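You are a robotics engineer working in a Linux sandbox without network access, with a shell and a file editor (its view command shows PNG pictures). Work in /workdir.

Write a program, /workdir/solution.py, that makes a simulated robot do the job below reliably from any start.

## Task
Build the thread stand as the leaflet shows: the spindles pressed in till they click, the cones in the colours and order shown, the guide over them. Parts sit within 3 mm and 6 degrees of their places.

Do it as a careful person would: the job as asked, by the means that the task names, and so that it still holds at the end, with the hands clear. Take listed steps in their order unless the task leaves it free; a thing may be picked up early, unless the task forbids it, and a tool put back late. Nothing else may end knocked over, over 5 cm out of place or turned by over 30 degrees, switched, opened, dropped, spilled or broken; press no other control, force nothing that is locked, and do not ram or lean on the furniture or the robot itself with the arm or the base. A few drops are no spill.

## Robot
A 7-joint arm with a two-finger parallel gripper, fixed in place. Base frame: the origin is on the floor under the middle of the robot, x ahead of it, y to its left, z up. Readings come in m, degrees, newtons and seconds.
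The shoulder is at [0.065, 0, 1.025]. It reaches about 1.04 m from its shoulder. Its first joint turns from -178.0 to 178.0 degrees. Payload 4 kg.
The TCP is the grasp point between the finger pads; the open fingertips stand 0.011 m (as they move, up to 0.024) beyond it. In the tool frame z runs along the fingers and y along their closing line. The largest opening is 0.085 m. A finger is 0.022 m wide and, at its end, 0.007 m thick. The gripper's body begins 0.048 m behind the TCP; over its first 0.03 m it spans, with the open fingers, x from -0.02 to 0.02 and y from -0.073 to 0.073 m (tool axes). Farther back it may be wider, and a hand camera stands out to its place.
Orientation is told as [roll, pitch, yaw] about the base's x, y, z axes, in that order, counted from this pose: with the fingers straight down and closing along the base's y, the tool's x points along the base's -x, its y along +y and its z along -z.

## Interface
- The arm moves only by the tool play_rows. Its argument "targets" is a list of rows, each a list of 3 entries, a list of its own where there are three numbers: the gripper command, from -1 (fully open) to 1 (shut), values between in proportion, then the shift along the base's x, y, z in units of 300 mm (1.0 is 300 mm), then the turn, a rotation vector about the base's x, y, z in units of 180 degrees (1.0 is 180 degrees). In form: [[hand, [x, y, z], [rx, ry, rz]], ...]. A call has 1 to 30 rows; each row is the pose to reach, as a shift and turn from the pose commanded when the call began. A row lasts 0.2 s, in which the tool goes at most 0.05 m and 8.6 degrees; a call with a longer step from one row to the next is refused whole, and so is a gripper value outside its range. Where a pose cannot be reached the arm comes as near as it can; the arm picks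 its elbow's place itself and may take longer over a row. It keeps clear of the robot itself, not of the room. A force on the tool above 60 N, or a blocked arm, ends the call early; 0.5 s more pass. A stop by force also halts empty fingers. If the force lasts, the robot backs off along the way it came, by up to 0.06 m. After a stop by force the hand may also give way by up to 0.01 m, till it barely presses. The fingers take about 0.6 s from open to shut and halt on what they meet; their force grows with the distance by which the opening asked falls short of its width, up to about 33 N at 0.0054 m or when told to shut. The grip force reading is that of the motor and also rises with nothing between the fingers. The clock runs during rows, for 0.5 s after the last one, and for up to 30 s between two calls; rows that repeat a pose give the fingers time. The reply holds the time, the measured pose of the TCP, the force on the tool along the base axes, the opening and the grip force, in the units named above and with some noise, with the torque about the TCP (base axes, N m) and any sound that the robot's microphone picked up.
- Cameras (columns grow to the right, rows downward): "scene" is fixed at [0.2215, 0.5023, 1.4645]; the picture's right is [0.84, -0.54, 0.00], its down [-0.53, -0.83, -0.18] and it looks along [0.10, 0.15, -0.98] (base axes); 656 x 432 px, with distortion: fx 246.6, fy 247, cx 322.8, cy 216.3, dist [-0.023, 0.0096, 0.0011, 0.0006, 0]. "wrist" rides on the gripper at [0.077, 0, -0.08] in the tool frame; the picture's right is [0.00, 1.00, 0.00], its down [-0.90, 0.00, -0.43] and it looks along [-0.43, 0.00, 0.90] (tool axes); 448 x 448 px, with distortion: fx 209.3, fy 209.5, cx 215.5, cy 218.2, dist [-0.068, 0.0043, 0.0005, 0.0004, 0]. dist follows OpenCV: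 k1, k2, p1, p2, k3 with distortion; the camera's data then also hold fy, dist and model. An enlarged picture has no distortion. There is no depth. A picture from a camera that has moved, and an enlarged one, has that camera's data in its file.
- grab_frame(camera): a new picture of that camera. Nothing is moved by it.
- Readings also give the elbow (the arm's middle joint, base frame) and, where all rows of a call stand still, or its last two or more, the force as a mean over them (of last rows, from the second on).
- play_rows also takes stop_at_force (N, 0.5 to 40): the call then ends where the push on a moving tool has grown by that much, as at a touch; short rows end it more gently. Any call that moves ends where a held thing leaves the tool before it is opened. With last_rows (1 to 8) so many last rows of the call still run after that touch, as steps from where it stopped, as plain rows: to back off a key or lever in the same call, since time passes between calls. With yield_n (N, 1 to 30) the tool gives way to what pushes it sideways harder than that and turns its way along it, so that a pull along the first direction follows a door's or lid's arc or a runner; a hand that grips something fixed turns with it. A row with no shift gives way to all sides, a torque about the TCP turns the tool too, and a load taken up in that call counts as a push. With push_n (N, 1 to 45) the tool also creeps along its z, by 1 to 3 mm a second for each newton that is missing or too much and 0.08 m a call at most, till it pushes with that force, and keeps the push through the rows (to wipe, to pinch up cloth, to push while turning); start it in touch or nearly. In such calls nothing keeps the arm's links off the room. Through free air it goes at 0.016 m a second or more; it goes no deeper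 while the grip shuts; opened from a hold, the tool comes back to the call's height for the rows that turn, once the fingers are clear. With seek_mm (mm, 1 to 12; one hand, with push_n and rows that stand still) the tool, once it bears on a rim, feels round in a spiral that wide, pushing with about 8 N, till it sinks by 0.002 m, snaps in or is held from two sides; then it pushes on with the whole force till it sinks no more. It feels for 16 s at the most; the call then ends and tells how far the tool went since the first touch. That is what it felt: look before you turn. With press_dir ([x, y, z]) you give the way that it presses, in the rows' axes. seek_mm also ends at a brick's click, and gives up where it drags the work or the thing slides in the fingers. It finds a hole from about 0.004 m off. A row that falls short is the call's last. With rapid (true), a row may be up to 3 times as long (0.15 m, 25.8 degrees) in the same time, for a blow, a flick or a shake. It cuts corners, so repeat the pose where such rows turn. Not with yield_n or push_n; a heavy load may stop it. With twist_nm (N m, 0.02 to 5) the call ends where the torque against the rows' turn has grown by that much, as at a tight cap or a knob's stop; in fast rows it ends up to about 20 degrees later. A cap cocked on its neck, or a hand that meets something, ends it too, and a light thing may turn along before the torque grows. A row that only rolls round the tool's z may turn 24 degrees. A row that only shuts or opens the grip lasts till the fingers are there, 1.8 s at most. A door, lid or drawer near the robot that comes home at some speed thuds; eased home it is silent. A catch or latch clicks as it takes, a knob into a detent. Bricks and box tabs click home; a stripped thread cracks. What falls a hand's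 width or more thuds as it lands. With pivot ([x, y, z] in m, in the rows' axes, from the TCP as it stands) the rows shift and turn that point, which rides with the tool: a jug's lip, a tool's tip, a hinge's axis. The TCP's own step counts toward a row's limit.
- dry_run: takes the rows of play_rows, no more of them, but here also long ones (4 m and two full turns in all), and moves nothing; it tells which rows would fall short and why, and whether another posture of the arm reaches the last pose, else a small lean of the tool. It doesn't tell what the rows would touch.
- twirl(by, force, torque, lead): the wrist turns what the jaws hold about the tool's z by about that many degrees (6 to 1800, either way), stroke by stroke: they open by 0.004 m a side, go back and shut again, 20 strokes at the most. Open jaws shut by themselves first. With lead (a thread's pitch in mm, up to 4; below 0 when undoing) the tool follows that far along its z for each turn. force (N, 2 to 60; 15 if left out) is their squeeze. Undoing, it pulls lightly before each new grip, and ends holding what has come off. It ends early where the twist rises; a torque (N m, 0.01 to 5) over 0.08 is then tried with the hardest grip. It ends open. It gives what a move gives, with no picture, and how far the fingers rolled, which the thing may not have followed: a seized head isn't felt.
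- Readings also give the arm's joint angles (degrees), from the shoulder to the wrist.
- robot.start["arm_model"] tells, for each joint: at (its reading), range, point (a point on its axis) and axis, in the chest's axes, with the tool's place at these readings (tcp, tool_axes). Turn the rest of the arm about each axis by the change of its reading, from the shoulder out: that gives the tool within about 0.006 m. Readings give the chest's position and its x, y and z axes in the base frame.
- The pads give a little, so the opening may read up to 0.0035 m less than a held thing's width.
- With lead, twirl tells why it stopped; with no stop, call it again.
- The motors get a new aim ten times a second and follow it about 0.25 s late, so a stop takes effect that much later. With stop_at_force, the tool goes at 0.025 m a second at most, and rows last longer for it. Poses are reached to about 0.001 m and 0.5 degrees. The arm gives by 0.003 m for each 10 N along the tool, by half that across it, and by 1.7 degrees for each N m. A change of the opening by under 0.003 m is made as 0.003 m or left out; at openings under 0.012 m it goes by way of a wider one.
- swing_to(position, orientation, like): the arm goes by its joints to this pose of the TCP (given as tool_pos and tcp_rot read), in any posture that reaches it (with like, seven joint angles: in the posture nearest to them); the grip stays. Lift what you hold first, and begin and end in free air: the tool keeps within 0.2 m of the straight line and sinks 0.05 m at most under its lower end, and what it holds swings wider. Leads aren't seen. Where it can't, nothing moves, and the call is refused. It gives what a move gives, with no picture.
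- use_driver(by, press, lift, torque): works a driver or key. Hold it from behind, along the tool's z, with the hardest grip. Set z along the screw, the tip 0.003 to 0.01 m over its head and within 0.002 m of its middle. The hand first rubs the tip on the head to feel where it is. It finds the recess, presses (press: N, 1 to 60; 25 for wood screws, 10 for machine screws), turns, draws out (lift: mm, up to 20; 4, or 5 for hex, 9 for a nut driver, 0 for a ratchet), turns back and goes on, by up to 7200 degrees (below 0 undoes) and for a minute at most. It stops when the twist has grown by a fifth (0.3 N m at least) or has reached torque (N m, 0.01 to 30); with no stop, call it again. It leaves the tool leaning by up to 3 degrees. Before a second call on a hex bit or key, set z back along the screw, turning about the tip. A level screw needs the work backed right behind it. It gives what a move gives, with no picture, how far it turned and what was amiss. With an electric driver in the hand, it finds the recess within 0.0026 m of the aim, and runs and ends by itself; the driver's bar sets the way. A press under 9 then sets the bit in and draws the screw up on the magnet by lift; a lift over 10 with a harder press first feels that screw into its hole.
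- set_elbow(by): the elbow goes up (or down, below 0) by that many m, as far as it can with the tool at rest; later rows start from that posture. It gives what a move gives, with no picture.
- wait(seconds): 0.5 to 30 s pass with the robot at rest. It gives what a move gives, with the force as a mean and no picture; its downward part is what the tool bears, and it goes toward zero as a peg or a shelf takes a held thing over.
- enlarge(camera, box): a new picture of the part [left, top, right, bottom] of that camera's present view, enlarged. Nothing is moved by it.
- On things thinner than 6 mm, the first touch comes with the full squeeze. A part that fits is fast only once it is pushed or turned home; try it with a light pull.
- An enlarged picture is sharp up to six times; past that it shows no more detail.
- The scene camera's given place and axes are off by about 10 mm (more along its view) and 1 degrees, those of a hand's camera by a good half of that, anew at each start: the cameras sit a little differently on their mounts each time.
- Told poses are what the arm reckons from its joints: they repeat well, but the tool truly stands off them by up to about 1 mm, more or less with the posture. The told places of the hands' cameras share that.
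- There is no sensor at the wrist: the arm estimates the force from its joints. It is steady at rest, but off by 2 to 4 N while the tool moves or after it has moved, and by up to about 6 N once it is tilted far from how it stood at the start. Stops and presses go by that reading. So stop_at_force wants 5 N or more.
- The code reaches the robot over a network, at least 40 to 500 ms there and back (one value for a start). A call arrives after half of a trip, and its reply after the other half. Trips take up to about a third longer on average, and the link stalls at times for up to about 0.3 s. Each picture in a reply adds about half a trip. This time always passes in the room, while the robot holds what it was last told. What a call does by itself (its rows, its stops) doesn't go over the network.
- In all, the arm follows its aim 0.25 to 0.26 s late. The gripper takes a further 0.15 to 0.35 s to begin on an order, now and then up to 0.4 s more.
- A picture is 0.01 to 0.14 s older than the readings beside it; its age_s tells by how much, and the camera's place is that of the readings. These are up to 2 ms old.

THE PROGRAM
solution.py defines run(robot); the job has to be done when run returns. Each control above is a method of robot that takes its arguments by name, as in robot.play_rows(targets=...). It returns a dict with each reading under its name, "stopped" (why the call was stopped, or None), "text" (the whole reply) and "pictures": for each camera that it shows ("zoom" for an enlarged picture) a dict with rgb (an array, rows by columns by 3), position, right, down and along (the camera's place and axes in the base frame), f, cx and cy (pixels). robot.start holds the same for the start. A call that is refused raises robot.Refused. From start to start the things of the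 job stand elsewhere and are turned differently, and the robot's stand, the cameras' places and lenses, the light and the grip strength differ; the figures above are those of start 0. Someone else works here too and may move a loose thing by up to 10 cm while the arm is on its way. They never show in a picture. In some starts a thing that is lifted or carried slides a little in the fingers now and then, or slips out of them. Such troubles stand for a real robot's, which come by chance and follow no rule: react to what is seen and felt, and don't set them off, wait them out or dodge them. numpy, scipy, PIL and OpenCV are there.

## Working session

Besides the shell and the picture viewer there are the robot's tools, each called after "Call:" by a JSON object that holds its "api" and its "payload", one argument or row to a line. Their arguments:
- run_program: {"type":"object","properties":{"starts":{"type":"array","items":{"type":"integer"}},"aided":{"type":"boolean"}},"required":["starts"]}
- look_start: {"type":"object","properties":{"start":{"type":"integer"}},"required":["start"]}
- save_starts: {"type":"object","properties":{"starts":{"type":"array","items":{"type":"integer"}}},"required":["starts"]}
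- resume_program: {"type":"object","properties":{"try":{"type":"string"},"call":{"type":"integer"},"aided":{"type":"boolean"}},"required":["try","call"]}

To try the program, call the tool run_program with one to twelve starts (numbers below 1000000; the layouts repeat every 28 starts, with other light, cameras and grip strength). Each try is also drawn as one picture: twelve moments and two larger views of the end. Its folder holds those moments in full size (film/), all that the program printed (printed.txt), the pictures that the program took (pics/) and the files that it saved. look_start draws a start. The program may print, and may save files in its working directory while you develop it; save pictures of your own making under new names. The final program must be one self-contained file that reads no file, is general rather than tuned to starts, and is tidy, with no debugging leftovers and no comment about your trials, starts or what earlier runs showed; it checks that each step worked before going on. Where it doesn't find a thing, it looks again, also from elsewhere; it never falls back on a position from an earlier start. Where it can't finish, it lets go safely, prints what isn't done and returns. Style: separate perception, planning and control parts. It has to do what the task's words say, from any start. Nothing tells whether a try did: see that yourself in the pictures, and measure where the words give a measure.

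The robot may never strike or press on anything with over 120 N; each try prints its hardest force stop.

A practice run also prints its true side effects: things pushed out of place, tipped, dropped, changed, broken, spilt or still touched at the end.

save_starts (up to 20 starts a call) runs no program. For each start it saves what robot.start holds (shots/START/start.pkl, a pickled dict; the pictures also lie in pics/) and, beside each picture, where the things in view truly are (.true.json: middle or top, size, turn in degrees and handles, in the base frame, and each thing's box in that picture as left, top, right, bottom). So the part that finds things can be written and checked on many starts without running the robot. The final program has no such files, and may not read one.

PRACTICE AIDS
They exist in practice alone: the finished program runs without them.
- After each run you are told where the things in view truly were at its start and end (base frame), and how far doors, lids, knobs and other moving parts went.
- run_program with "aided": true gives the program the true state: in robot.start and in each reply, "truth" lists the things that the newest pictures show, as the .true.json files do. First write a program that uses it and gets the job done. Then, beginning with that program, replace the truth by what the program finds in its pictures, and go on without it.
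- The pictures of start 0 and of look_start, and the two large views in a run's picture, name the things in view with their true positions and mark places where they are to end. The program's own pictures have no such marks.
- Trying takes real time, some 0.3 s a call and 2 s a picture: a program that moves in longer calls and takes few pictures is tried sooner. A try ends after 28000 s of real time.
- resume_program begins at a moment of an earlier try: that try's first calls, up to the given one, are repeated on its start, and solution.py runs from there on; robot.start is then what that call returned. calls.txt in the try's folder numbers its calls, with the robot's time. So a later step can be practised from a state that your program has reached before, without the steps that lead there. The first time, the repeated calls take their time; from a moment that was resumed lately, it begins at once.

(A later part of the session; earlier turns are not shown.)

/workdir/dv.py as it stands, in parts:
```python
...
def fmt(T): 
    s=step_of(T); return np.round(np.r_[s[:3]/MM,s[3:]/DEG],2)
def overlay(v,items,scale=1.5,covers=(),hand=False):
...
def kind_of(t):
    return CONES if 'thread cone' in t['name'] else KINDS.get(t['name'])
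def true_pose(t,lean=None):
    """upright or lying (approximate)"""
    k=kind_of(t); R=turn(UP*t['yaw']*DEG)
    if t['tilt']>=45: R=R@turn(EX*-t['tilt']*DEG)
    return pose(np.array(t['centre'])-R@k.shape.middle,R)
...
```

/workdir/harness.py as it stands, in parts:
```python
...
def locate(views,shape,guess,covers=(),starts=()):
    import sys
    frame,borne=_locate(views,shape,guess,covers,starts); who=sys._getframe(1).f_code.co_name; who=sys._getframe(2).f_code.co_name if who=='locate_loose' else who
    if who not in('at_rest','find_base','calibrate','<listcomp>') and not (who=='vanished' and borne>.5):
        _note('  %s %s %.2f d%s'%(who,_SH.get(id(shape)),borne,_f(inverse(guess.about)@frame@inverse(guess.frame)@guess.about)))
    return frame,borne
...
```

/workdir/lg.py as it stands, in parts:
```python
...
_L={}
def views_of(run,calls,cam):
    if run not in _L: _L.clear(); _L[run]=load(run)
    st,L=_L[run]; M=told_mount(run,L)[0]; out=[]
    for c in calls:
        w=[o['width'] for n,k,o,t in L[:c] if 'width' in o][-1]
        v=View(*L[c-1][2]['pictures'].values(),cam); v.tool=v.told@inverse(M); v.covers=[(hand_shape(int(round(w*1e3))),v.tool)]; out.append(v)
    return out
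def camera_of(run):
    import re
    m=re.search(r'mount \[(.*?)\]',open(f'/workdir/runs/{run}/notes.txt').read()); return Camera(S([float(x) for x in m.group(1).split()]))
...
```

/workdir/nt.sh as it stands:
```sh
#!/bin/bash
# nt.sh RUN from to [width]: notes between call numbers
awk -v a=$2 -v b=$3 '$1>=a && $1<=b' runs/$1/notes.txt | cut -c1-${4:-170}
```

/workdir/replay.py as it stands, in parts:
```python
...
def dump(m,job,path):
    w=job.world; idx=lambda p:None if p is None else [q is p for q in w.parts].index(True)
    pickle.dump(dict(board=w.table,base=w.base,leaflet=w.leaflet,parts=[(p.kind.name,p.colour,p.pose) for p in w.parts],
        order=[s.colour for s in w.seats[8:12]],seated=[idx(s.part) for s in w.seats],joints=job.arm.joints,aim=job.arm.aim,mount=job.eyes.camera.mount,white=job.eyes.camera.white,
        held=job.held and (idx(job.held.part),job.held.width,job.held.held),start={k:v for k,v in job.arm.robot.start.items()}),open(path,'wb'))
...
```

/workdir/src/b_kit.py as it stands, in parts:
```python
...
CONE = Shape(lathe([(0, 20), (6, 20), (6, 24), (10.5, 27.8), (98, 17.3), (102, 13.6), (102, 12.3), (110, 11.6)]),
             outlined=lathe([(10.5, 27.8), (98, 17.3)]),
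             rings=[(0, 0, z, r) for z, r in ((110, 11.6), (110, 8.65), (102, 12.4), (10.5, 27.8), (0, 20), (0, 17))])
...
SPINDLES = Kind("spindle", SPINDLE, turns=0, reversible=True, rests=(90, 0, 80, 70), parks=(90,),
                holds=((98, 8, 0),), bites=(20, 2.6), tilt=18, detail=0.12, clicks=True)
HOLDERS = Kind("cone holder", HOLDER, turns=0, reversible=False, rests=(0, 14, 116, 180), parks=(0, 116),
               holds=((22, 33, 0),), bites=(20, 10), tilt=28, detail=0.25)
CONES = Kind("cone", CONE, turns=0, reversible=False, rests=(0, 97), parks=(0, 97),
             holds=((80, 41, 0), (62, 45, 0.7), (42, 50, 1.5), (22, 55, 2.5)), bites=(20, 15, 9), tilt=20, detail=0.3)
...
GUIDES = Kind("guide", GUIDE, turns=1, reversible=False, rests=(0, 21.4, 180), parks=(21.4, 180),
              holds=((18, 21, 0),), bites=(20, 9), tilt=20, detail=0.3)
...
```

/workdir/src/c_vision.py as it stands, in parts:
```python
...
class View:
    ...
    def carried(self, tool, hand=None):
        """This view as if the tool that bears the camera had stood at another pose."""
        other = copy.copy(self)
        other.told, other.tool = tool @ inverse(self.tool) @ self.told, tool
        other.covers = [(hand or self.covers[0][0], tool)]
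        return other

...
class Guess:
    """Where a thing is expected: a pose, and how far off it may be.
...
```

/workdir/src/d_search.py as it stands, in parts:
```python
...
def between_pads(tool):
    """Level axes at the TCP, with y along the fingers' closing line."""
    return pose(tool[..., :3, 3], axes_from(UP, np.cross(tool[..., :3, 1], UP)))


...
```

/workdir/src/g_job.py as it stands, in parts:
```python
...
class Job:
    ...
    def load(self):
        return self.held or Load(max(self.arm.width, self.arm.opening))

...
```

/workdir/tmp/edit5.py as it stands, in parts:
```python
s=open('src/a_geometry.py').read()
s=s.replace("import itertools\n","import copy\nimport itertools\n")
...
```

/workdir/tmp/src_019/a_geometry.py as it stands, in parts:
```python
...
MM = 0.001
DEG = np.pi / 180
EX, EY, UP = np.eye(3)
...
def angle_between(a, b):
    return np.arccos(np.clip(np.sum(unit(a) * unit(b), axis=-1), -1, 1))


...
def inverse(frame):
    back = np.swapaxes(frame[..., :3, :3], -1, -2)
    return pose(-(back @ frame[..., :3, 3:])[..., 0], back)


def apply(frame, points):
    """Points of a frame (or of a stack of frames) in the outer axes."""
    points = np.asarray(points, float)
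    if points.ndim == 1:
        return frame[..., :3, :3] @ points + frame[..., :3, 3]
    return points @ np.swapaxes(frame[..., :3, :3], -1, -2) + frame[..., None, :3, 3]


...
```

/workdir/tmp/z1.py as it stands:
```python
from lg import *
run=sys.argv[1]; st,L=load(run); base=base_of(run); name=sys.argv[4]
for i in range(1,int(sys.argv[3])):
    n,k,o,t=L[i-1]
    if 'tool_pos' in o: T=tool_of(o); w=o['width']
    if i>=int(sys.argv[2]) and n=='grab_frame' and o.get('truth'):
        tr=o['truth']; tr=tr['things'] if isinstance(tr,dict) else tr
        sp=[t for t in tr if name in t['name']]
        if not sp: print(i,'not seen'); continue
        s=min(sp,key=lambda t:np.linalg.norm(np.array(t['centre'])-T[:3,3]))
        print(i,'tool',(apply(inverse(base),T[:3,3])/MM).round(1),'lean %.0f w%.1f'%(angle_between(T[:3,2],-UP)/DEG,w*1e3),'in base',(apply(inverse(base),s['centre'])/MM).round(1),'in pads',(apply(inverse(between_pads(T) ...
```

```bash
cd /workdir && cat runs/02[012]_*/notes.txt | awk '$2 ~ /^locate_|^relocate|^track/ {k=$2" "$3; v=($4=="holder")?$5:$4; a[k]=a[k]" "v} END{for(k in a) print k":"a[k]}' | python3 -c "
import sys,numpy as np
for l in sorted(sys.stdin):
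    k,v=l.split(':'); v=np.sort([float(x) for x in v.split()]); print(k,len(v),v[:12].tolist(),'med',np.median(v))
"; cat tests.py; ./nt.sh 022_start23 345 470 150 | grep -v "in_hand\|measure_load\|track_base\|locate_mouth"
```

```text
locate_gripped cone 189 [0.62, 0.64, 0.69, 0.71, 0.73, 0.74, 0.74, 0.76, 0.77, 0.77, 0.78, 0.78] med 0.88
locate_gripped guide 30 [0.7, 0.71, 0.75, 0.76, 0.77, 0.77, 0.77, 0.77, 0.78, 0.78, 0.78, 0.79] med 0.8
locate_gripped mast 22 [0.52, 0.58, 0.58, 0.59, 0.6, 0.63, 0.64, 0.66, 0.67, 0.67, 0.68, 0.69] med 0.685
locate_gripped spindle 97 [0.41, 0.41, 0.43, 0.44, 0.45, 0.45, 0.45, 0.46, 0.46, 0.46, 0.46, 0.47] med 0.53
locate_in_hand cone 382 [0.34, 0.37, 0.47, 0.52, 0.56, 0.56, 0.57, 0.58, 0.59, 0.61, 0.61, 0.63] med 0.86
locate_in_hand guide 82 [0.52, 0.57, 0.6, 0.69, 0.69, 0.7, 0.7, 0.7, 0.7, 0.71, 0.71, 0.71] med 0.77
locate_in_hand mast 49 [0.57, 0.57, 0.57, 0.57, 0.59, 0.62, 0.63, 0.63, 0.64, 0.65, 0.65, 0.66] med 0.73
locate_in_hand spindle 201 [0.42, 0.44, 0.48, 0.49, 0.49, 0.52, 0.53, 0.56, 0.57, 0.57, 0.57, 0.58] med 0.68
locate_mouth mast 36 [0.05, 0.05, 0.11, 0.12, 0.12, 0.13, 0.13, 0.2, 0.25, 0.26, 0.27, 0.29] med 0.765
locate_mouth spindle 181 [0.69, 0.69, 0.71, 0.71, 0.71, 0.72, 0.72, 0.72, 0.75, 0.75, 0.75, 0.75] med 0.82
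locate_seated cone 665 [-0.2, -0.08, -0.08, -0.07, -0.06, -0.06, -0.03, -0.01, 0.0, 0.0, 0.0, 0.0] med 0.9
locate_seated guide 44 [0.0, 0.0, 0.0, 0.1, 0.74, 0.75, 0.76, 0.77, 0.77, 0.77, 0.78, 0.79] med 0.8
locate_seated mast 48 [0.11, 0.25, 0.27, 0.29, 0.31, 0.34, 0.41, 0.46, 0.5, 0.5, 0.51, 0.52] med 0.715
locate_seated spindle 8 [-0.02, 0.0, 0.02, 0.03, 0.03, 0.04, 0.05, 0.07] med 0.03
relocate cone 205 [-0.03, -0.02, 0.01, 0.02, 0.02, 0.02, 0.05, 0.06, 0.1, 0.66, 0.75, 0.75] med 0.92
relocate guide 38 [0.8, 0.81, 0.82, 0.83, 0.83, 0.84, 0.85, 0.85, 0.85, 0.85, 0.85, 0.86] med 0.865
relocate mast 23 [0.67, 0.73, 0.73, 0.73, 0.75, 0.75, 0.76, 0.76, 0.76, 0.77, 0.77, 0.77] med 0.77
relocate spindle 98 [0.64, 0.64, 0.65, 0.65, 0.66, 0.66, 0.67, 0.67, 0.68, 0.69, 0.69, 0.69] med 0.74
track_base base 533 [0.0, 0.0, 0.16, 0.17, 0.21, 0.22, 0.25, 0.25, 0.26, 0.43, 0.49, 0.51] med 0.87
_TEST={}
def _near(r,p): return np.abs(np.array(r.start['tool_pos'])-p).max()<0.0015
_ins=Hand.insert
def _insert(self,tool,seat,foot,tries):
    if _TEST.get('short') and seat.kind.clicks and _TEST['short'].pop(0):
        _note('TEST short'); self.arm.clicked=False
        self.arm.feel(shifted(tool,UP*(seat.entry+OVER)),-UP,creep(seat.entry+OVER-6*MM),7); return
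    return _ins(self,tool,seat,foot,tries)
Hand.insert=_insert
_carry=Job.carry
def _dropping(self):
    k=self.held.part.kind.name
    if k in _TEST.get('drop',[]):
        _TEST['drop'].remove(k); _note('TEST drop '+k)
        leave=self.choose_seat()[1]
        way=self.planner.route(self.arm.joints,self.arm.aim,shifted(leave,UP*(self.bound_for.entry+LIFT)),self.held)
        tools=self.arm.kinematics.sweep([self.arm.aim]+list(way[0]),eased=True)
        self.arm.play(tools[:max(1,int(len(tools)*_TEST['at']))])
        self.arm.opening=FULL_WIDTH; hw,self.arm.held_width=self.arm.held_width,None
        self.arm.play(np.array([self.arm.aim]*4)); self.arm.held_width=hw; self.arm.opening=0
        self.arm.play(np.array([self.arm.aim]*2))
    return _carry(self)
Job.carry=_dropping
_take=Job.take
def _watch(self,way):
    _take(self,way)
    if way.grip.cost>5:
        for _ in range(2):
            self.arm.wait(2); _note('WATCH'); self.measure_load(self.eyes.look_at(way.part.kind,self.arm.pose@self.held.held))
Job.take=_watch
_run2=run
def run(robot):
    _TEST.clear()
    for p,t in _CASES:
        if _near(robot,p): _TEST.update(copy.deepcopy(t)); print('test',t)
    _run2(robot)
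_CASES=[((0.3263, 0.3237, 1.0465),dict(short=[0,1,1]+[0]*20,drop=['cone holder','mast'],at=0.5)),
        ((0.433, 0.1548, 1.0778),dict(drop=['spindle','cone','guide'],at=0.5))]
 345 lower off [-0.6 -0.0 -0.8 0.2 0.1 -0.2] F [-0.8 -1.9  3.3]  stopped in row 8: th
 348   relocate guide 0.85 d[0.2 0.8 -0.1 -1.1 0.7 -0.1]
 348 deliver done
 350 repose [ 37.  29. -46.  64.  21.  94. -15.]
 350 plan teal guide c9.2 o20 take[-187.6 -105.1 28.5 -104.0 -104.0 -38.1] leave[-186.5 -105.9 29.7 -103.2 -103.3 -39.0] PARK
 353   relocate guide 0.86 d[0.1 -0.2 -0.9 -1.2 1.1 -0.0]
 357   locate_gripped guide 0.75 d[0.4 -0.0 -0.1 -0.0 -0.8 0.2]
 358 take width 20.5
 363 lower off [-0.1 0.2 -1.2 -0.3 0.0 0.1] F [ 0.3 -2.2 -1.1]  stopped in row 8: th
 366   relocate guide 0.86 d[0.8 0.9 -0.9 -0.8 1.0 -0.1]
 366 deliver done
 366 plan teal guide c10.1 o20 take[-186.8 -105.0 26.4 -100.2 -100.3 -42.5] leave[24.8 25.7 263.7 -112.7 -113.1 -26.0] 
 369   relocate guide 0.85 d[-0.0 0.0 0.0 -0.4 0.3 -0.0]
 373   locate_gripped guide 0.79 d[0.8 -0.1 -0.1 -0.2 0.1 0.4]
 374 take width 20.5
 382 deliver SETBACK the seat of the teal guide doesn't show clearly
 393 lower off [-1.0 -0.4 -16.6 0.3 -0.1 -0.3] F [ 0.7 -1.5  0.3]  None
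 394 insert SETBACK the teal guide didn't go home
 394 deliver SETBACK the teal guide didn't go home
 405 lower off [-0.5 -0.1 -16.2 0.1 0.1 -0.2] F [-0.3  0.6 -0.8]  None
 406 insert SETBACK the teal guide didn't go home
 406 deliver SETBACK the teal guide didn't go home
 412 lower off [0.3 0.5 -0.7 -0.1 0.1 -0.1] F [-1.2  1.2  0.8]  stopped in row 8: th
 415   relocate guide 0.86 d[-0.1 0.5 -0.8 -2.2 -0.2 0.0]
 415 deliver done
 415 plan teal guide c12.2 o20 take[198.2 -98.1 26.6 -44.6 -106.1 -29.7] leave[24.7 14.6 266.3 -98.7 -99.1 -43.9] 
 418   relocate guide 0.88 d[-0.3 0.3 0.7 1.6 -0.2 -0.1]
 422   locate_gripped guide 0.87 d[-0.3 0.3 -0.2 -0.3 -0.5 0.1]
 423 take width 20.9
 431 deliver SETBACK the seat of the teal guide doesn't show clearly
 442 lower off [0.0 0.4 -16.1 -0.0 -0.1 -0.1] F [ 0.8 -0.7 -0.8]  None
 443 insert SETBACK the teal guide didn't go home
 443 deliver SETBACK the teal guide didn't go home
 454 lower off [0.3 0.2 -16.5 -0.0 0.2 -0.3] F [ 0.8 -1.7 -0.4]  None
 455 insert SETBACK the teal guide didn't go home
 455 deliver SETBACK the teal guide didn't go home
 456 deliver SETBACK there is no place to leave the part
 457 deliver SETBACK there is no place to leave the part
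 458 deliver SETBACK there is no place to leave the part
 464 deliver done
 468   locate_seated guide 0.10 d[-5.1 -6.1 0.0 0.4 -0.4 -3.6]
 468 search grec[-282.3 -21.3 -0.6 -0.1 -0.0 46.0] teag[176.0 -74.9 0.4 15.2 6.5 45.0] missing []
 468 plan teal guide c18.4 o20 take[182.0 -80.7 28.3 -62.0 -150.7 -9.6] leave[22.6 27.5 235.4 -125.4 -127.2 -2.2] 
```

```bash
cd /workdir && cat runs/02[012]_*/notes.txt | awk '$2=="locate_seated"{v=($4=="holder")?$5:$4; k=$3 ($4=="holder"?"h":"")} $2=="sits"{print k,v}' | sort -k1,1 -k2,2n | awk '{if(c[$1]++<8) a[$1]=a[$1]" "$2} END{for(k in a) print k,a[k]}'; grep -h "locate_mouth mast" $(ls runs/02[012]_*/notes.txt | grep -v 022_start23) | awk '{print $4}' | sort -n | tr '\n' ' '; for s in 3 4 5 6 8 10; do ./py -c "
import pickle;print($s,pickle.load(open('shots/$s/start.pkl','rb'))['tool_pos'])"; done; ./nt.sh 022_start24 195 240 150 | grep -B12 -A12 "didn't go home" | head -40;  ./nt.sh 022_start25 330 375 150 | grep -v track_base
```

```text
coneh  0.68 0.79 0.80 0.81 0.81 0.81 0.81 0.81
guide  0.74 0.75 0.76 0.77 0.77 0.77 0.78 0.79
mast  0.41 0.46 0.50 0.50 0.51 0.52 0.52 0.59
cone  0.78 0.78 0.78 0.80 0.80 0.82 0.83 0.83
0.71 0.75 0.76 0.77 0.77 0.77 0.78 0.78 0.78 0.78 0.78 0.79 0.79 0.79 0.80 0.80 0.80 0.81 0.81 0.83 0.83 3 [0.1856, 0.4126, 1.0625]
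4 [0.5018, 0.0077, 0.9942]
5 [0.4998, 0.0167, 1.0759]
6 [0.0951, 0.4504, 1.0147]
8 [0.4551, 0.2962, 1.0706]
10 [0.2183, 0.4044, 1.0861]
 330 lower off [-0.3 1.0 -0.4 0.2 -0.3 0.2] F [ 0.2  2.2 -1.2]  stopped in row 8: th
 330 insert off [-0.3 1.0 -0.4 0.2 -0.3 0.2] F [ 0.2  2.2 -1.2] 
 333   locate_seated mast 0.79 d[-0.2 0.6 -0.2 0.3 -0.1 0.6]
 333   sits white mast [-0.2 0.6 -0.2 0.3 -0.1 0.6] True
 333 deliver done
 333 plan teal guide c3.0 o20 take[-0.0 -147.1 34.1 -109.4 -109.0 -31.2] leave[-0.7 31.3 266.3 -108.6 -109.6 -31.0] 
 336   relocate guide 0.86 d[-1.5 0.5 0.3 -1.0 0.4 0.2]
 340   locate_gripped guide 0.82 d[-0.6 -0.4 -0.0 -0.1 -0.8 0.0]
 341 take width 20.3
 344   locate_in_hand guide 0.83 d[-0.0 -0.3 0.0 0.1 0.0 0.1]
 344 measure_load 0.4 w20.3
 349   locate_in_hand guide 0.85 d[0.2 -0.3 -0.2 0.4 0.4 0.2]
 349 measure_load 1.3 w20.3
 349   locate_mouth mast 0.81 d[-0.1 -1.2 2.1 -0.3 0.0 0.4]
 351 lower off [0.0 -0.2 8.3 -0.2 -0.1 0.0] F [-0.4  1.5 -1.5]  stopped in row 8: th
 353 insert SETBACK the teal guide didn't go home
 353 deliver SETBACK the teal guide didn't go home
 357   locate_in_hand guide 0.82 d[0.6 -0.3 -1.2 0.2 2.7 0.1]
 357 measure_load 3.5 w20.3
 362   locate_in_hand guide 0.83 d[0.3 -0.2 -0.9 0.7 0.6 0.2]
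 362 measure_load 3.1 w20.3
 362   locate_mouth mast 0.78 d[0.0 0.4 -0.9 0.2 -0.1 -0.0]
 364 lower off [-0.1 0.8 -1.9 0.1 -0.5 0.2] F [-1.2  2.7 -0.7]  stopped in row 8: th
 364 insert off [-0.1 0.8 -1.9 0.1 -0.5 0.2] F [-1.2  2.7 -0.7] 
 367   locate_seated guide 0.85 d[0.1 -4.8 -1.2 2.1 0.5 -0.8]
 367   sits teal guide [0.1 -4.8 -1.2 2.1 0.5 -0.8] True
 367 deliver done
 371   locate_seated cone 0.81 d[-0.6 0.2 -0.8 -0.4 -0.3 0.0]
 371   locate_seated cone 0.80 d[-0.9 0.6 -0.3 -0.0 -0.0 -0.0]
 371   sits white cone [-1.0 0.5 -0.3 -0.0 0.0 -0.0] True
 371   locate_seated cone 0.88 d[0.6 0.0 -0.2 -0.5 -0.3 -0.0]
 371   locate_seated cone 0.87 d[0.3 0.5 0.0 -0.1 -0.1 -0.0]
 371   sits red cone [0.3 0.5 0.0 -0.1 -0.0 0.0] True
 371   locate_seated cone 0.84 d[0.5 0.5 -0.4 -0.3 0.0 -0.0]
 371   locate_seated cone 0.84 d[0.5 0.8 -0.2 -0.1 0.0 0.0]
 371   sits yellow cone [0.4 0.8 -0.2 -0.1 0.1 -0.0] True
 371   locate_seated cone 0.83 d[1.2 0.2 -0.2 0.2 -0.0 0.0]
 371   locate_seated cone 0.83 d[1.2 0.0 -0.2 0.1 -0.0 -0.0]
 371   sits blue cone [1.0 -0.0 -0.2 0.1 0.1 -0.0] True
 371   locate_seated guide 0.75 d[1.1 -3.3 -1.1 3.5 0.8 -0.8]
 371   sits teal guide [1.1 -3.3 -1.1 3.5 0.8 -0.8] True
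 371 inspect ok
 373 repose [ 39.  29. -46.  64.  21.  95. -15.]
```

```bash
cd /workdir && grep -B14 -A14 "insert SETBACK" runs/022_start24/notes.txt | cut -c1-160; grep -B8 -A3 "no free way" runs/022_start17/notes.txt | cut -c1-160
```

```text
 247   sits white cone [0.1 0.3 -0.1 -0.1 -0.1 -0.0] True
 247 deliver done
 247 plan red cone c0.7 o20 take[-207.3 23.4 89.0 -71.2 -138.7 -16.3] leave[-33.2 -17.5 111.7 -40.0 -149.2 -9.2] 
 250   relocate cone 0.95 d[-1.2 -0.2 1.0 -0.0 0.0 -0.0]
 254   locate_gripped cone 0.83 d[-0.5 -0.3 0.0 0.3 -0.2 1.2]
 255 take width 40.8
 258   locate_in_hand cone 0.61 d[-0.1 -0.0 -5.4 0.1 0.2 -0.0]
 258 measure_load 5.5 w39.2
 258   track_base base 0.89 d[-0.1 -0.8 -0.7 0.0 0.0 -0.2]
 263   locate_in_hand cone 0.59 d[-0.1 0.1 -5.6 0.4 -0.1 -0.0]
 263   locate_in_hand cone 0.82 d[0.2 0.1 2.1 0.2 -14.8 0.0]
 263 measure_load 25.5 w39.2
 263   locate_mouth spindle 0.84 d[0.1 0.9 0.1 -0.1 0.1 0.0]
 265 lower off [-0.2 1.2 88.9 0.1 0.2 0.0] F [-0.5  1.1  0.1]  stopped in row 7: th
 267 insert SETBACK the red cone didn't go home
 267 deliver SETBACK the red cone didn't go home
 271   locate_in_hand cone 0.52 d[0.0 0.4 23.5 -0.4 0.9 -0.1]
 271   locate_in_hand cone 0.58 d[-0.0 0.7 -3.0 0.7 34.6 -0.6]
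 271 measure_load 24.1 w39.2
 274   locate_in_hand cone 0.57 d[0.0 -0.0 0.2 0.0 -0.0 0.0]
 274   locate_in_hand cone 0.81 d[-11.0 -0.2 -25.3 -0.8 31.8 0.5]
 274 measure_load 54.3 w39.2
 277   locate_in_hand cone 0.74 d[-0.3 -0.1 -0.1 0.0 -0.1 -0.0]
 277 measure_load 0.4 w39.2
 277   track_base base 0.84 d[0.5 0.8 -0.1 0.0 0.1 0.3]
 282   locate_in_hand cone 0.78 d[-0.3 -0.1 -0.0 -0.0 -0.2 -0.0]
 282 measure_load 0.2 w39.2
 282   locate_mouth spindle 0.83 d[-0.9 -0.4 0.6 -0.0 -0.1 0.0]
 284 lower off [-1.3 -0.1 -0.8 0.5 -1.2 0.3] F [-1.4  0.6  2.8]  stopped in row 12: t
 179   locate_gripped cone holder 0.83 d[-0.2 0.3 -0.1 0.1 -0.2 -0.1]
 180 take width 31.9
 183   locate_in_hand cone holder 0.80 d[-0.1 0.0 -0.4 -0.2 0.2 -0.0]
 183 measure_load 0.5 w31.9
 183   track_base base 0.84 d[0.2 -0.1 0.7 0.0 0.0 -0.2]
 188   locate_in_hand cone holder 0.85 d[-0.0 0.0 -0.4 -0.1 0.2 -0.0]
 188 measure_load 0.2 w31.9
 188   locate_mouth spindle 0.72 d[0.1 0.0 -0.8 -0.1 0.1 0.0]
 188 deliver SETBACK there is no free way for the arm
 192   locate_in_hand cone holder 0.90 d[-0.0 0.0 -0.5 0.0 0.2 -0.0]
 192 measure_load 0.2 w31.9
 192   track_base base 0.83 d[0.2 1.5 0.4 -0.0 0.1 0.0]
```

```bash
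cd /workdir && ./py tmp/z1.py 022_start24 249 290 red; ./py lg.py 022_start24 255 285 30 | grep -v "grab\|enlar" | cut -c1-170
```

```text
249 tool [-189.2   -1.5  151.4] lean 26 w61.6 in base [-209.6   26.6   54.9] in pads [-34.7  -0.2 -96.5] tilt 0 yaw -45.0
253 tool [-207.5   21.8   89.2] lean 26 w40.8 in base [-209.6   26.6   54.9] in pads [ -5.1   1.1 -34.3] tilt 0 yaw -45.0
257 tool [-32.3 -17.4 249.4] lean 26 w39.2 in base [-37.7 -14.8 209.9] in pads [ -6.   -0.6 -39.5] tilt 2 yaw -20.0
263 tool [ -8.6 -51.8 223.1] lean 26 w39.2 in base [-15.  -48.7 183.9] in pads [ -7.1  -0.6 -39.2] tilt 2 yaw -20.0
270 tool [-35.5 -10.4 252.9] lean 42 w39.2 in base [-59.7  -9.9 219.9] in pads [-24.2  -0.2 -33. ] tilt 34 yaw 15.0
273 tool [-36.7 -19.4 229.3] lean 41 w39.2 in base [-34.9   3.6 195.9] in pads [-23.1   1.2 -33.4] tilt 33 yaw -75.0
276 tool [-37.1 -15.7 256.5] lean 9 w39.2 in base [-35.6 -14.1 215.9] in pads [ -1.7   1.4 -40.6] tilt 1 yaw -79.0
282 tool [-54.9 -40.  238.9] lean 10 w39.2 in base [-54.  -38.1 198.9] in pads [ -1.9   0.9 -40. ] tilt 1 yaw -79.0
286 tool [-38.7 -27.6 187. ] lean 10 w54.4 in base [-35.6 -15.5  76.9] in pads [ -12.2    2.8 -110.1] tilt 0 yaw -79.0
255 play_ t408.0 r1438 4 [ 0.  0. 45.] {'stop_at_force': 14} p [261.3 768.4 885. ] e [-0.5 -0.7  0.1] [-0.3 -0.  -0. ] F [0. 3. 0.] w40.8  
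256 play_ t411.2 r1449 13 [  95.6 -152.1  114.6]  p [357.  616.3 999.5] e [-0.4 -0.7 -0.1] [-0.5  0.1  0. ] F [-2.  3. -0.] w39.2  
259 play_ t413.4 r1458 4 [ 37.3 -13.5 -26.4]  p [394.1 603.  972.5] e [-0.6 -0.6 -0.7] [-0.2 -0.1 -0. ] F [-3.  2.  0.] w39.2  
261 play_ t414.9 r1464 4 [-45.7 -27.5   0.2]  p [349.3 575.2 973.2] e [ 0.3 -0.9 -0.2] [-0.1 -0.  -0. ] F [-0.  3. -0.] w39.2  
264 play_ t417.7 r1476 5 [ 8.4 41.7 -9.8]  p [357.6 617.1 963.4] e [ 0.1 -0.7 -0.1] [-0.3  0.2 -0. ] F [-1.  3. -0.] w39.2  
265 play_ t420.0 r1490 12 [   0.3   -0.  -115. ] {'stop_at_force': 7} p [357.  618.3 953.2] e [ -0.8   0.6 104.7] [-0.2  0.2 -0. ] F [-0.  1.  0.] w39.2  stopped in row 7
266 play_ t424.5 r1535 13 [   0.     0.  -114.9] {'stop_at_force': 16} p [358.5 623.5 901.3] e [ 1.5  5.2 63. ] [ 1.4 -0.4 -0.4] F [-1.  6.  1.] w39.2  stopped in row 11:
267 play_ t428.5 r1561 6 [ 0.  0. 80.] {'stop_at_force': 16} p [358.4 622.5 983.3] e [-0.1 -1.   2. ] [-0.1 -0.   0.1] F [-1.  2. -0.] w39.2  
268 wait t430.2 r1567 0  {'seconds': 1} p [358.4 622.1 982.5] e [-0.1 -1.4  1.2] [-0.1  0.   0.2] F [-1.  2. -0.] w39.2  
269 play_ t432.8 r1576 10 [ 1.4  1.3 21. ]  p [ 359.7  623.5 1003. ] e [-0.2 -1.3  0.7] [-0.3  0.1  0.2] F [ 1.  4. -1.] w39.2  
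272 play_ t439.1 r1599 24 [ -7.7  -6.  -24.2]  p [352.4 618.  979.4] e [ 0.2 -0.9  1.3] [-0.3  0.4  0.3] F [-1.  2.  0.] w39.2  
275 play_ t442.3 r1613 9 [ 3.2  2.9 27.1]  p [ 354.8  620.9 1006.6] e [-0.5 -0.8  1.4] [0.1 0.3 0.2] F [-1.  2. -1.] w39.2  
278 play_ t444.5 r1623 4 [ -8.8 -40.4 -31.1]  p [346.9 580.4 975.4] e [ 0.4 -0.9  1.3] [-0.   0.4  0.2] F [-1.  3. -0.] w39.2  
280 play_ t446.1 r1629 4 [-21.4  35.9  13.9]  p [325.  616.3 989. ] e [-0.1 -0.9  1. ] [0.  0.3 0.2] F [-1.  3.  1.] w39.2  
283 play_ t448.3 r1639 3 [ 29.9   4.4 -21.5]  p [355.1 620.3 967.1] e [ 0.  -1.3  0.5] [-0.   0.5  0.2] F [-2.  3.  0.] w39.2  
284 play_ t454.2 r1665 12 [  -1.9   -0.7 -114.9] {'stop_at_force': 7} p [353.7 620.5 867.8] e [ 0.5 -0.4 16.1] [0.  0.4 0.2] F [-1.  1.  3.] w39.2  stopped in row 12: the
285 play_ t456.6 r1676 7 [-7.8 -6.4 69.3]  p [345.2 613.6 937.1] e [-0.7 -0.5  0. ] [0.1 0.1 0. ] F [-0.  3. -0.] w54.4  
```

```bash
cd /workdir && cat > tmp/z9.py <<'E'
from lg import *
run='022_start24'; cam=camera_of(run); st,L=load(run)
vs=views_of(run,[253,254],cam); t=[t for t in L[252][2]['truth'] if 'red' in t['name']][0]; f=true_pose(t)
f=locate(vs,CONE,Guess(f,(1.5,1.5,.5,.3,.3,.1),f))[0]; g=inverse(vs[-1].tool)@f
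ims=[overlay(vs[1],[(CONE,f)],1)]
for cs in([257,258],[260,262,263]):
    vs=views_of(run,cs,cam); tool=vs[-1].tool; vs=[v.carried(tool) for v in vs]; pads=between_pads(tool); ex=tool@g
    slides=np.outer(np.arange(-2.5,-18,-2.5),np.r_[UP,0,0,0])*MM
    for sp,stt in(((.25,.4,7,.7,2,.7),slides),((1.5,1.5,7,2,2,.7),slides),((6,2,10,3,20,3),())):
        fr,b=locate(vs,CONE,Guess(ex,sp,pads),starts=stt); print(cs,sp,'%.2f'%b,fmt(inverse(pads)@fr@inverse(ex)@pads),'mid',(apply(inverse(pads)@fr,CONE.middle)/MM).round(1),'tilt %.1f'%(angle_between(fr[:3,2],UP)/DEG))
        ims.append(overlay(vs[-1 if len(cs)==2 else 0],[(CONE,fr)],1))
ims.append(overlay(vs[-1],[(CONE,fr)],1))
cv2.imwrite('tmp/z2.png',np.vstack([np.hstack(ims[:4]),np.hstack(ims[4:])]))
E
./py tmp/z9.py
```

```text
[257, 258] (0.25, 0.4, 7, 0.7, 2, 0.7) 0.61 [-0.1  -0.04 -4.57  0.17  0.22  0.  ] mid [ -5.1  -0.7 -39.5] tilt 0.2
[257, 258] (1.5, 1.5, 7, 2, 2, 0.7) 0.90 [-2.98 -0.05 -3.27  0.15 -1.84 -0.01] mid [ -6.7  -0.7 -38.4] tilt 1.8
[257, 258] (6, 2, 10, 3, 20, 3) 0.89 [-3.02 -0.07 -3.1   0.17 -1.89  0.01] mid [ -6.7  -0.7 -38.2] tilt 1.9
[260, 262, 263] (0.25, 0.4, 7, 0.7, 2, 0.7) 0.58 [ -0.15   0.08 -10.34   0.39   0.26  -0.04] mid [ -5.2  -0.4 -45.3] tilt 0.4
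[260, 262, 263] (1.5, 1.5, 7, 2, 2, 0.7) 0.88 [-2.9   0.06 -3.82  0.22 -1.72 -0.01] mid [ -6.7  -0.5 -38.9] tilt 1.7
[260, 262, 263] (6, 2, 10, 3, 20, 3) 0.88 [-2.91  0.03 -3.86  0.24 -1.73 -0.01] mid [ -6.7  -0.5 -39. ] tilt 1.7
```

View /workdir/tmp/z2.png

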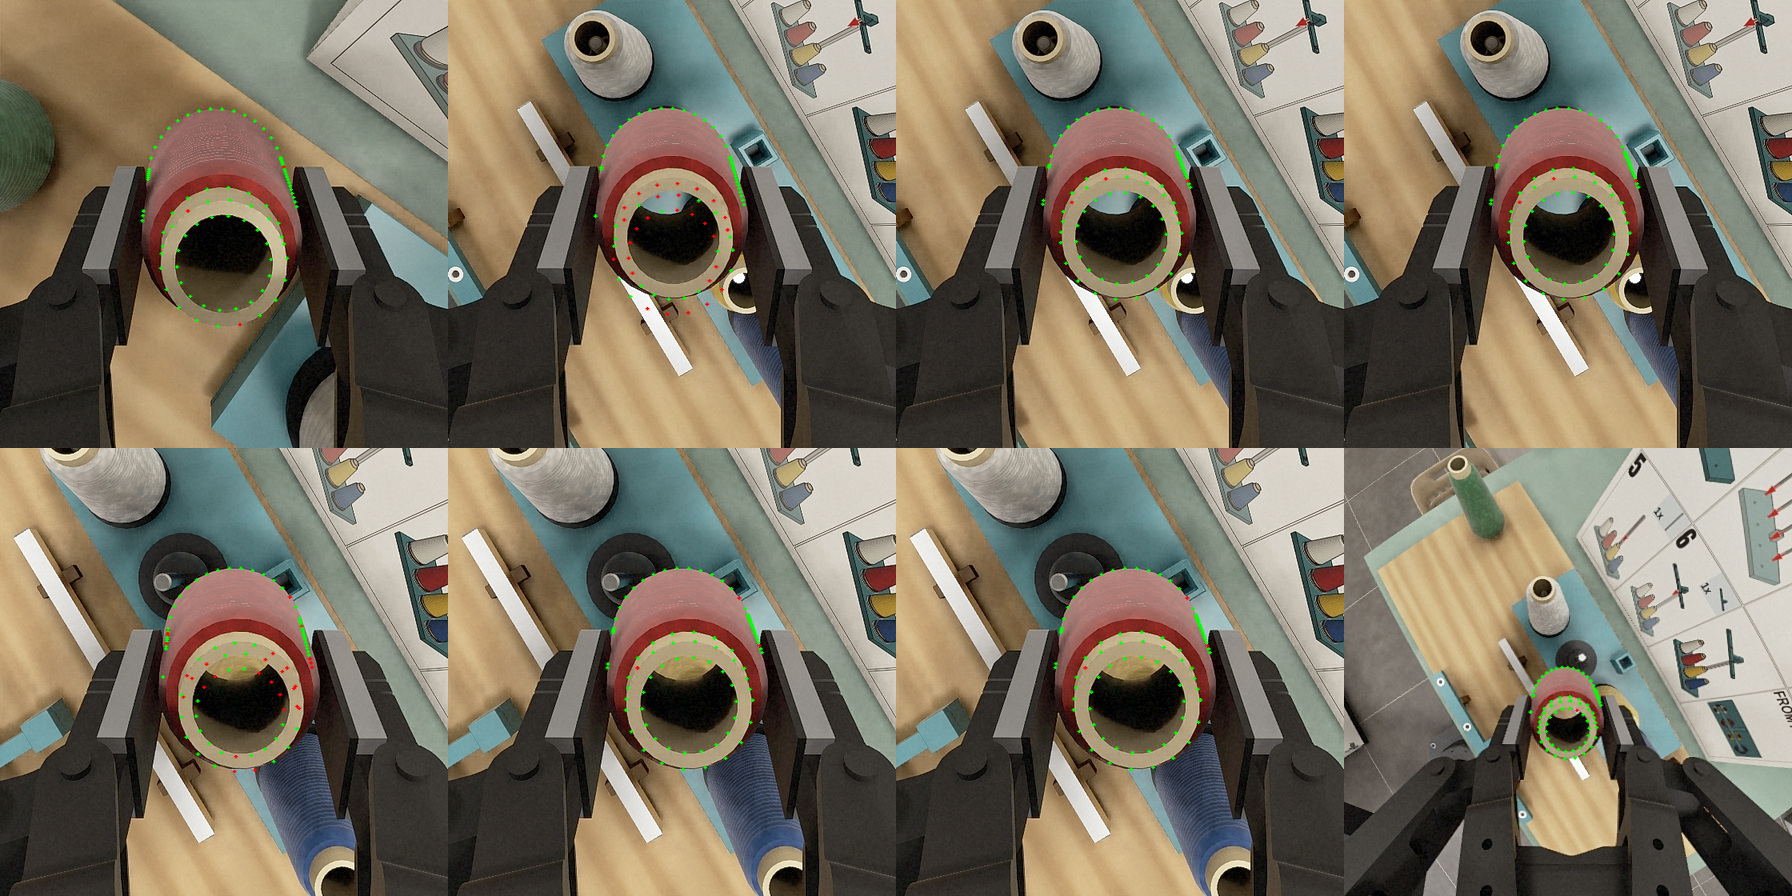

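```bash
cd /workdir && cat > tmp/h1.py <<'E'
from lg import *
import glob
SP=[(0.25,0.4,0.7,0.5,0.4,0.7),(0.25,0.4,7,0.7,2,0.7),(2,1.5,7,2,2,1),(6,2,10,3,20,3)]
NAME={'spindle':SPINDLES,'cone holder':HOLDERS,'cone':CONES,'guide':GUIDES}
out=[]
for d in sorted(glob.glob('runs/02[012]_start*'))[int(sys.argv[1])::2]:
    run=d[5:]; N=[(int(l[:4]),l[5:].strip()) for l in open(d+'/notes.txt') if l[:4].strip().isdigit()]
    cam=camera_of(run); views_of(run,[],cam); import lg; st,L=lg._L[run]
    for g,txt in N:
        if not txt.startswith('locate_gripped'): continue
        name=txt.split(' d[')[0].rsplit(' ',1)[0][15:]
        if name not in NAME: continue
        kind=NAME[name]; end=min([c for c,t in N if c>g and (t.startswith('lower') or 'SETBACK' in t)],default=0)
        ih=sorted({c for c,t in N if t.startswith('locate_in_hand') and g<c<=end})[:2]
        if not ih: continue
        def truth(c,T):
            ts=[t for t in L[c-1][2]['truth'] if kind_of(t) is kind]
            t=min(ts,key=lambda t:np.linalg.norm(t['centre']-T[:3,3]),default=None)
            return t if t and np.linalg.norm(t['centre']-T[:3,3])<.07 else None
        vs=views_of(run,[g-1,g],cam); tool=vs[-1].tool; t=truth(g-1,tool)
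        if t is None or t['tilt']>3: continue
        f=true_pose(t); pads=between_pads(tool)
        f=locate(vs,kind.shape,Guess(f,(1.5,1.5,.4,.7,.7,1),apply(f,kind.shape.middle)))[0]; held=inverse(tool)@f; c0=apply(inverse(tool),t['centre'])
        for n,c in enumerate(ih):
            cs=[c-1,c] if n==0 else [i for i in range(ih[0]+1,c+1) if L[i-1][0] in('grab_frame','enlarge')]
            vs=views_of(run,cs,cam); tool=vs[-1].tool; vs=[v.carried(tool) for v in vs]; pads=between_pads(tool); ex=tool@held
            t=truth([c for c in cs if L[c-1][0]=='grab_frame'][-1],tool)
            slides=np.outer(np.arange(-2.5,-18,-2.5),np.r_[UP,0,0,0])*MM
            R=[locate(vs,kind.shape,Guess(ex,sp,pads),starts=slides if i in(1,2) else ()) for i,sp in enumerate(SP)]
            P=pads[:3,:3].T
            out.append(dict(run=run,c=c,n=n,kind=name,b=[r[1] for r in R],mid=[P@apply(r[0]-ex,kind.shape.middle)/MM for r in R],foot=[P@(r[0]-ex)[:3,3]/MM for r in R],
                 tilt=[angle_between(r[0][:3,2],UP)/DEG for r in R],true=None if t is None else P@(t['centre']-apply(tool,c0))/MM,ttilt=t and t['tilt']))
    pickle.dump(out,open('tmp/h1_%s.pkl'%sys.argv[1],'wb')); print(run,len(out),flush=True)
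E
(./py tmp/h1.py 0 > tmp/o1.txt 2>&1 &); timeout 570 ./py tmp/h1.py 1 > tmp/o2.txt 2>&1; tail -2 tmp/o1.txt tmp/o2.txt
```

```text
tail: option used in invalid context -- 2
```

```bash
cd /workdir && sleep 20; tail -n 2 tmp/o1.txt; tail -n 2 tmp/o2.txt; cat > tmp/h2.py <<'E'
import pickle,numpy as np
np.set_printoptions(suppress=True,precision=1,linewidth=200)
R=sum((pickle.load(open('tmp/h1_%d.pkl'%i,'rb')) for i in(0,1)),[]); print(len(R))
for r in R:
    b=r['b']; k=0
    for i,lead in((1,.03),(2,.08),(3,.1)):
        if b[i]>b[k]+lead and (i<3 or b[k]<.6): k=i
    moved=r['true'] is not None and np.abs(r['true']).max()>2.4
    if k or moved or b[0]<.5: print(r['run'][2:],r['c'],r['n'],r['kind'][-6:],'b',' '.join('%.2f'%x for x in b),'k',k,'mid',r['mid'][k],'foot',r['foot'][k],'true',r['true'],'tilt %.0f/%s'%(r['tilt'][k],r['ttilt']))
E
./py tmp/h2.py
```

```text
022_start21 245
022_start24 267
022_start23 248
022_start25 272
539
0_start2 156 0 holder b 0.54 0.55 0.80 0.80 k 2 mid [-1.4  0.2  1.3] foot [-1.4  0.3  1.3] true [-1.  -0.1  0.8] tilt 0/0
0_start2 161 1 holder b 0.76 0.83 0.91 0.91 k 1 mid [-1.1  0.1  0.5] foot [-1.3  0.2  0.5] true [-1.  -0.3  0.1] tilt 0/0
0_start5 90 0 pindle b 0.49 0.50 0.50 0.50 k 0 mid [ 0.1 -0.  -0. ] foot [ 0.3 -0.  -0. ] true [ 0.4 -0.6  0.2] tilt 0/0
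0_start5 154 0 holder b 0.64 0.81 0.80 0.81 k 1 mid [ 0.   0.2 -5.6] foot [ 0.1  0.1 -5.6] true [-0.2 -1.1 -5.7] tilt 0/1
0_start5 159 1 holder b 0.63 0.85 0.84 0.84 k 1 mid [-0.   0.1 -6. ] foot [-0.  -0.1 -6. ] true [-0.  -0.7 -6.1] tilt 1/1
1_start116 47 0 pindle b 0.64 0.68 0.68 0.68 k 1 mid [-0.6 -0.4  0.7] foot [-1.3 -0.7  0.7] true [ 0.4 -0.6 -0.1] tilt 0/0
1_start116 222 0 cone b 0.80 0.83 0.89 0.90 k 1 mid [-0.4  0.6 -1.6] foot [-0.6  2.7 -1.7] true [ 0.   0.6 -1.5] tilt 3/2
1_start116 347 0 guide b 0.21 0.54 0.61 0.71 k 3 mid [  0.6   0.  -14.3] foot [-1.5  0.1 -9.4] true [  0.5  -0.4 -16. ] tilt 10/9
1_start116 350 1 guide b 0.26 0.46 0.62 0.67 k 2 mid [  2.2   0.4 -11.3] foot [  1.3   1.2 -10. ] true [  2.4  -1.1 -15.4] tilt 3/5
2_start16 68 0 pindle b 0.66 0.69 0.69 0.68 k 1 mid [-0.1  0.1 -0. ] foot [-0.2  0.3 -0. ] true [ 0.5 -0.1 -0.7] tilt 1/1
2_start21 90 0 pindle b 0.29 0.47 0.46 0.41 k 1 mid [  0.1   0.1 -13.9] foot [  0.2   0.3 -13.9] true None tilt 0/None
2_start21 95 1 pindle b 0.39 0.58 0.58 0.48 k 1 mid [  0.2   0.1 -14. ] foot [  0.4   0.4 -14. ] true [  0.2   0.2 -14.1] tilt 0/0
2_start21 197 0 cone b 0.06 0.90 0.89 0.89 k 1 mid [ -0.3  -0.2 -25.8] foot [ -0.2  -0.5 -25.8] true [ -0.2  -0.1 -25.2] tilt 0/1
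2_start21 200 1 cone b 0.19 0.89 0.89 0.89 k 1 mid [ -0.3   0.1 -25.9] foot [ -0.1  -0.2 -25.9] true [ -0.4  -0.7 -24.7] tilt 0/0
2_start24 258 0 cone b 0.54 0.63 0.90 0.89 k 2 mid [-1.8 -0.1 -3.4] foot [-0.1 -0.  -3.4] true [-0.8 -1.  -4.7] tilt 2/2
2_start24 263 1 cone b 0.53 0.59 0.88 0.88 k 2 mid [-1.8  0.1 -3.8] foot [-0.2  0.2 -3.8] true [-1.5 -0.8 -4.4] tilt 2/2
1_start122 177 0 holder b 0.78 0.83 0.84 0.83 k 1 mid [ 0.  -0.   0.2] foot [ 0.  -0.1  0.2] true [-0.  -0.2  0.4] tilt 0/0
1_start124 155 0 holder b 0.80 0.79 0.79 0.79 k 0 mid [-0.   0.   0.2] foot [-0.  -0.   0.2] true [ 0.8 -2.7  0.6] tilt 0/0
1_start134 250 0 cone b 0.59 0.83 0.86 0.87 k 1 mid [ 0.1 -0.5 -7.3] foot [ 1.  -1.  -7.3] true [-1.3 -0.5 -4. ] tilt 1/1
1_start134 255 1 cone b 0.60 0.79 0.84 0.84 k 1 mid [-0.2 -0.4 -7.3] foot [ 0.5 -0.9 -7.3] true [-1.8 -0.7 -4.3] tilt 1/1
1_start134 323 0 cone b 0.74 0.83 0.85 0.84 k 1 mid [ 0. -0. -4.] foot [ 0.3 -0.7 -4. ] true [ 0.4  0.  -3.9] tilt 1/1
1_start134 328 1 cone b 0.78 0.86 0.86 0.86 k 1 mid [ 0.1  0.1 -3.9] foot [ 0.5 -0.4 -3.9] true [ 0.3  0.8 -4.3] tilt 0/0
2_start17 141 0 holder b 0.53 0.59 0.83 0.82 k 2 mid [-1.4 -0.1  0.2] foot [-1.5 -0.   0.2] true [-1.2  0.8  0.1] tilt 0/0
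2_start20 140 0 holder b 0.13 0.43 0.86 0.86 k 2 mid [ 5.6 -0.  -3.2] foot [ 3.7 -0.  -3.1] true [ 5.4  0.9 -3.4] tilt 5/5
2_start20 145 1 holder b 0.15 0.36 0.87 0.87 k 2 mid [ 5.8 -0.  -2.5] foot [ 4.  -0.  -2.6] true [ 6.   0.5 -2.6] tilt 0/0
2_start25 25 0 pindle b 0.51 0.54 0.55 0.54 k 1 mid [-0.4 -0.1  0. ] foot [-0.7 -0.1 -0. ] true [ 0.2 -0.2  0.3] tilt 1/1
```

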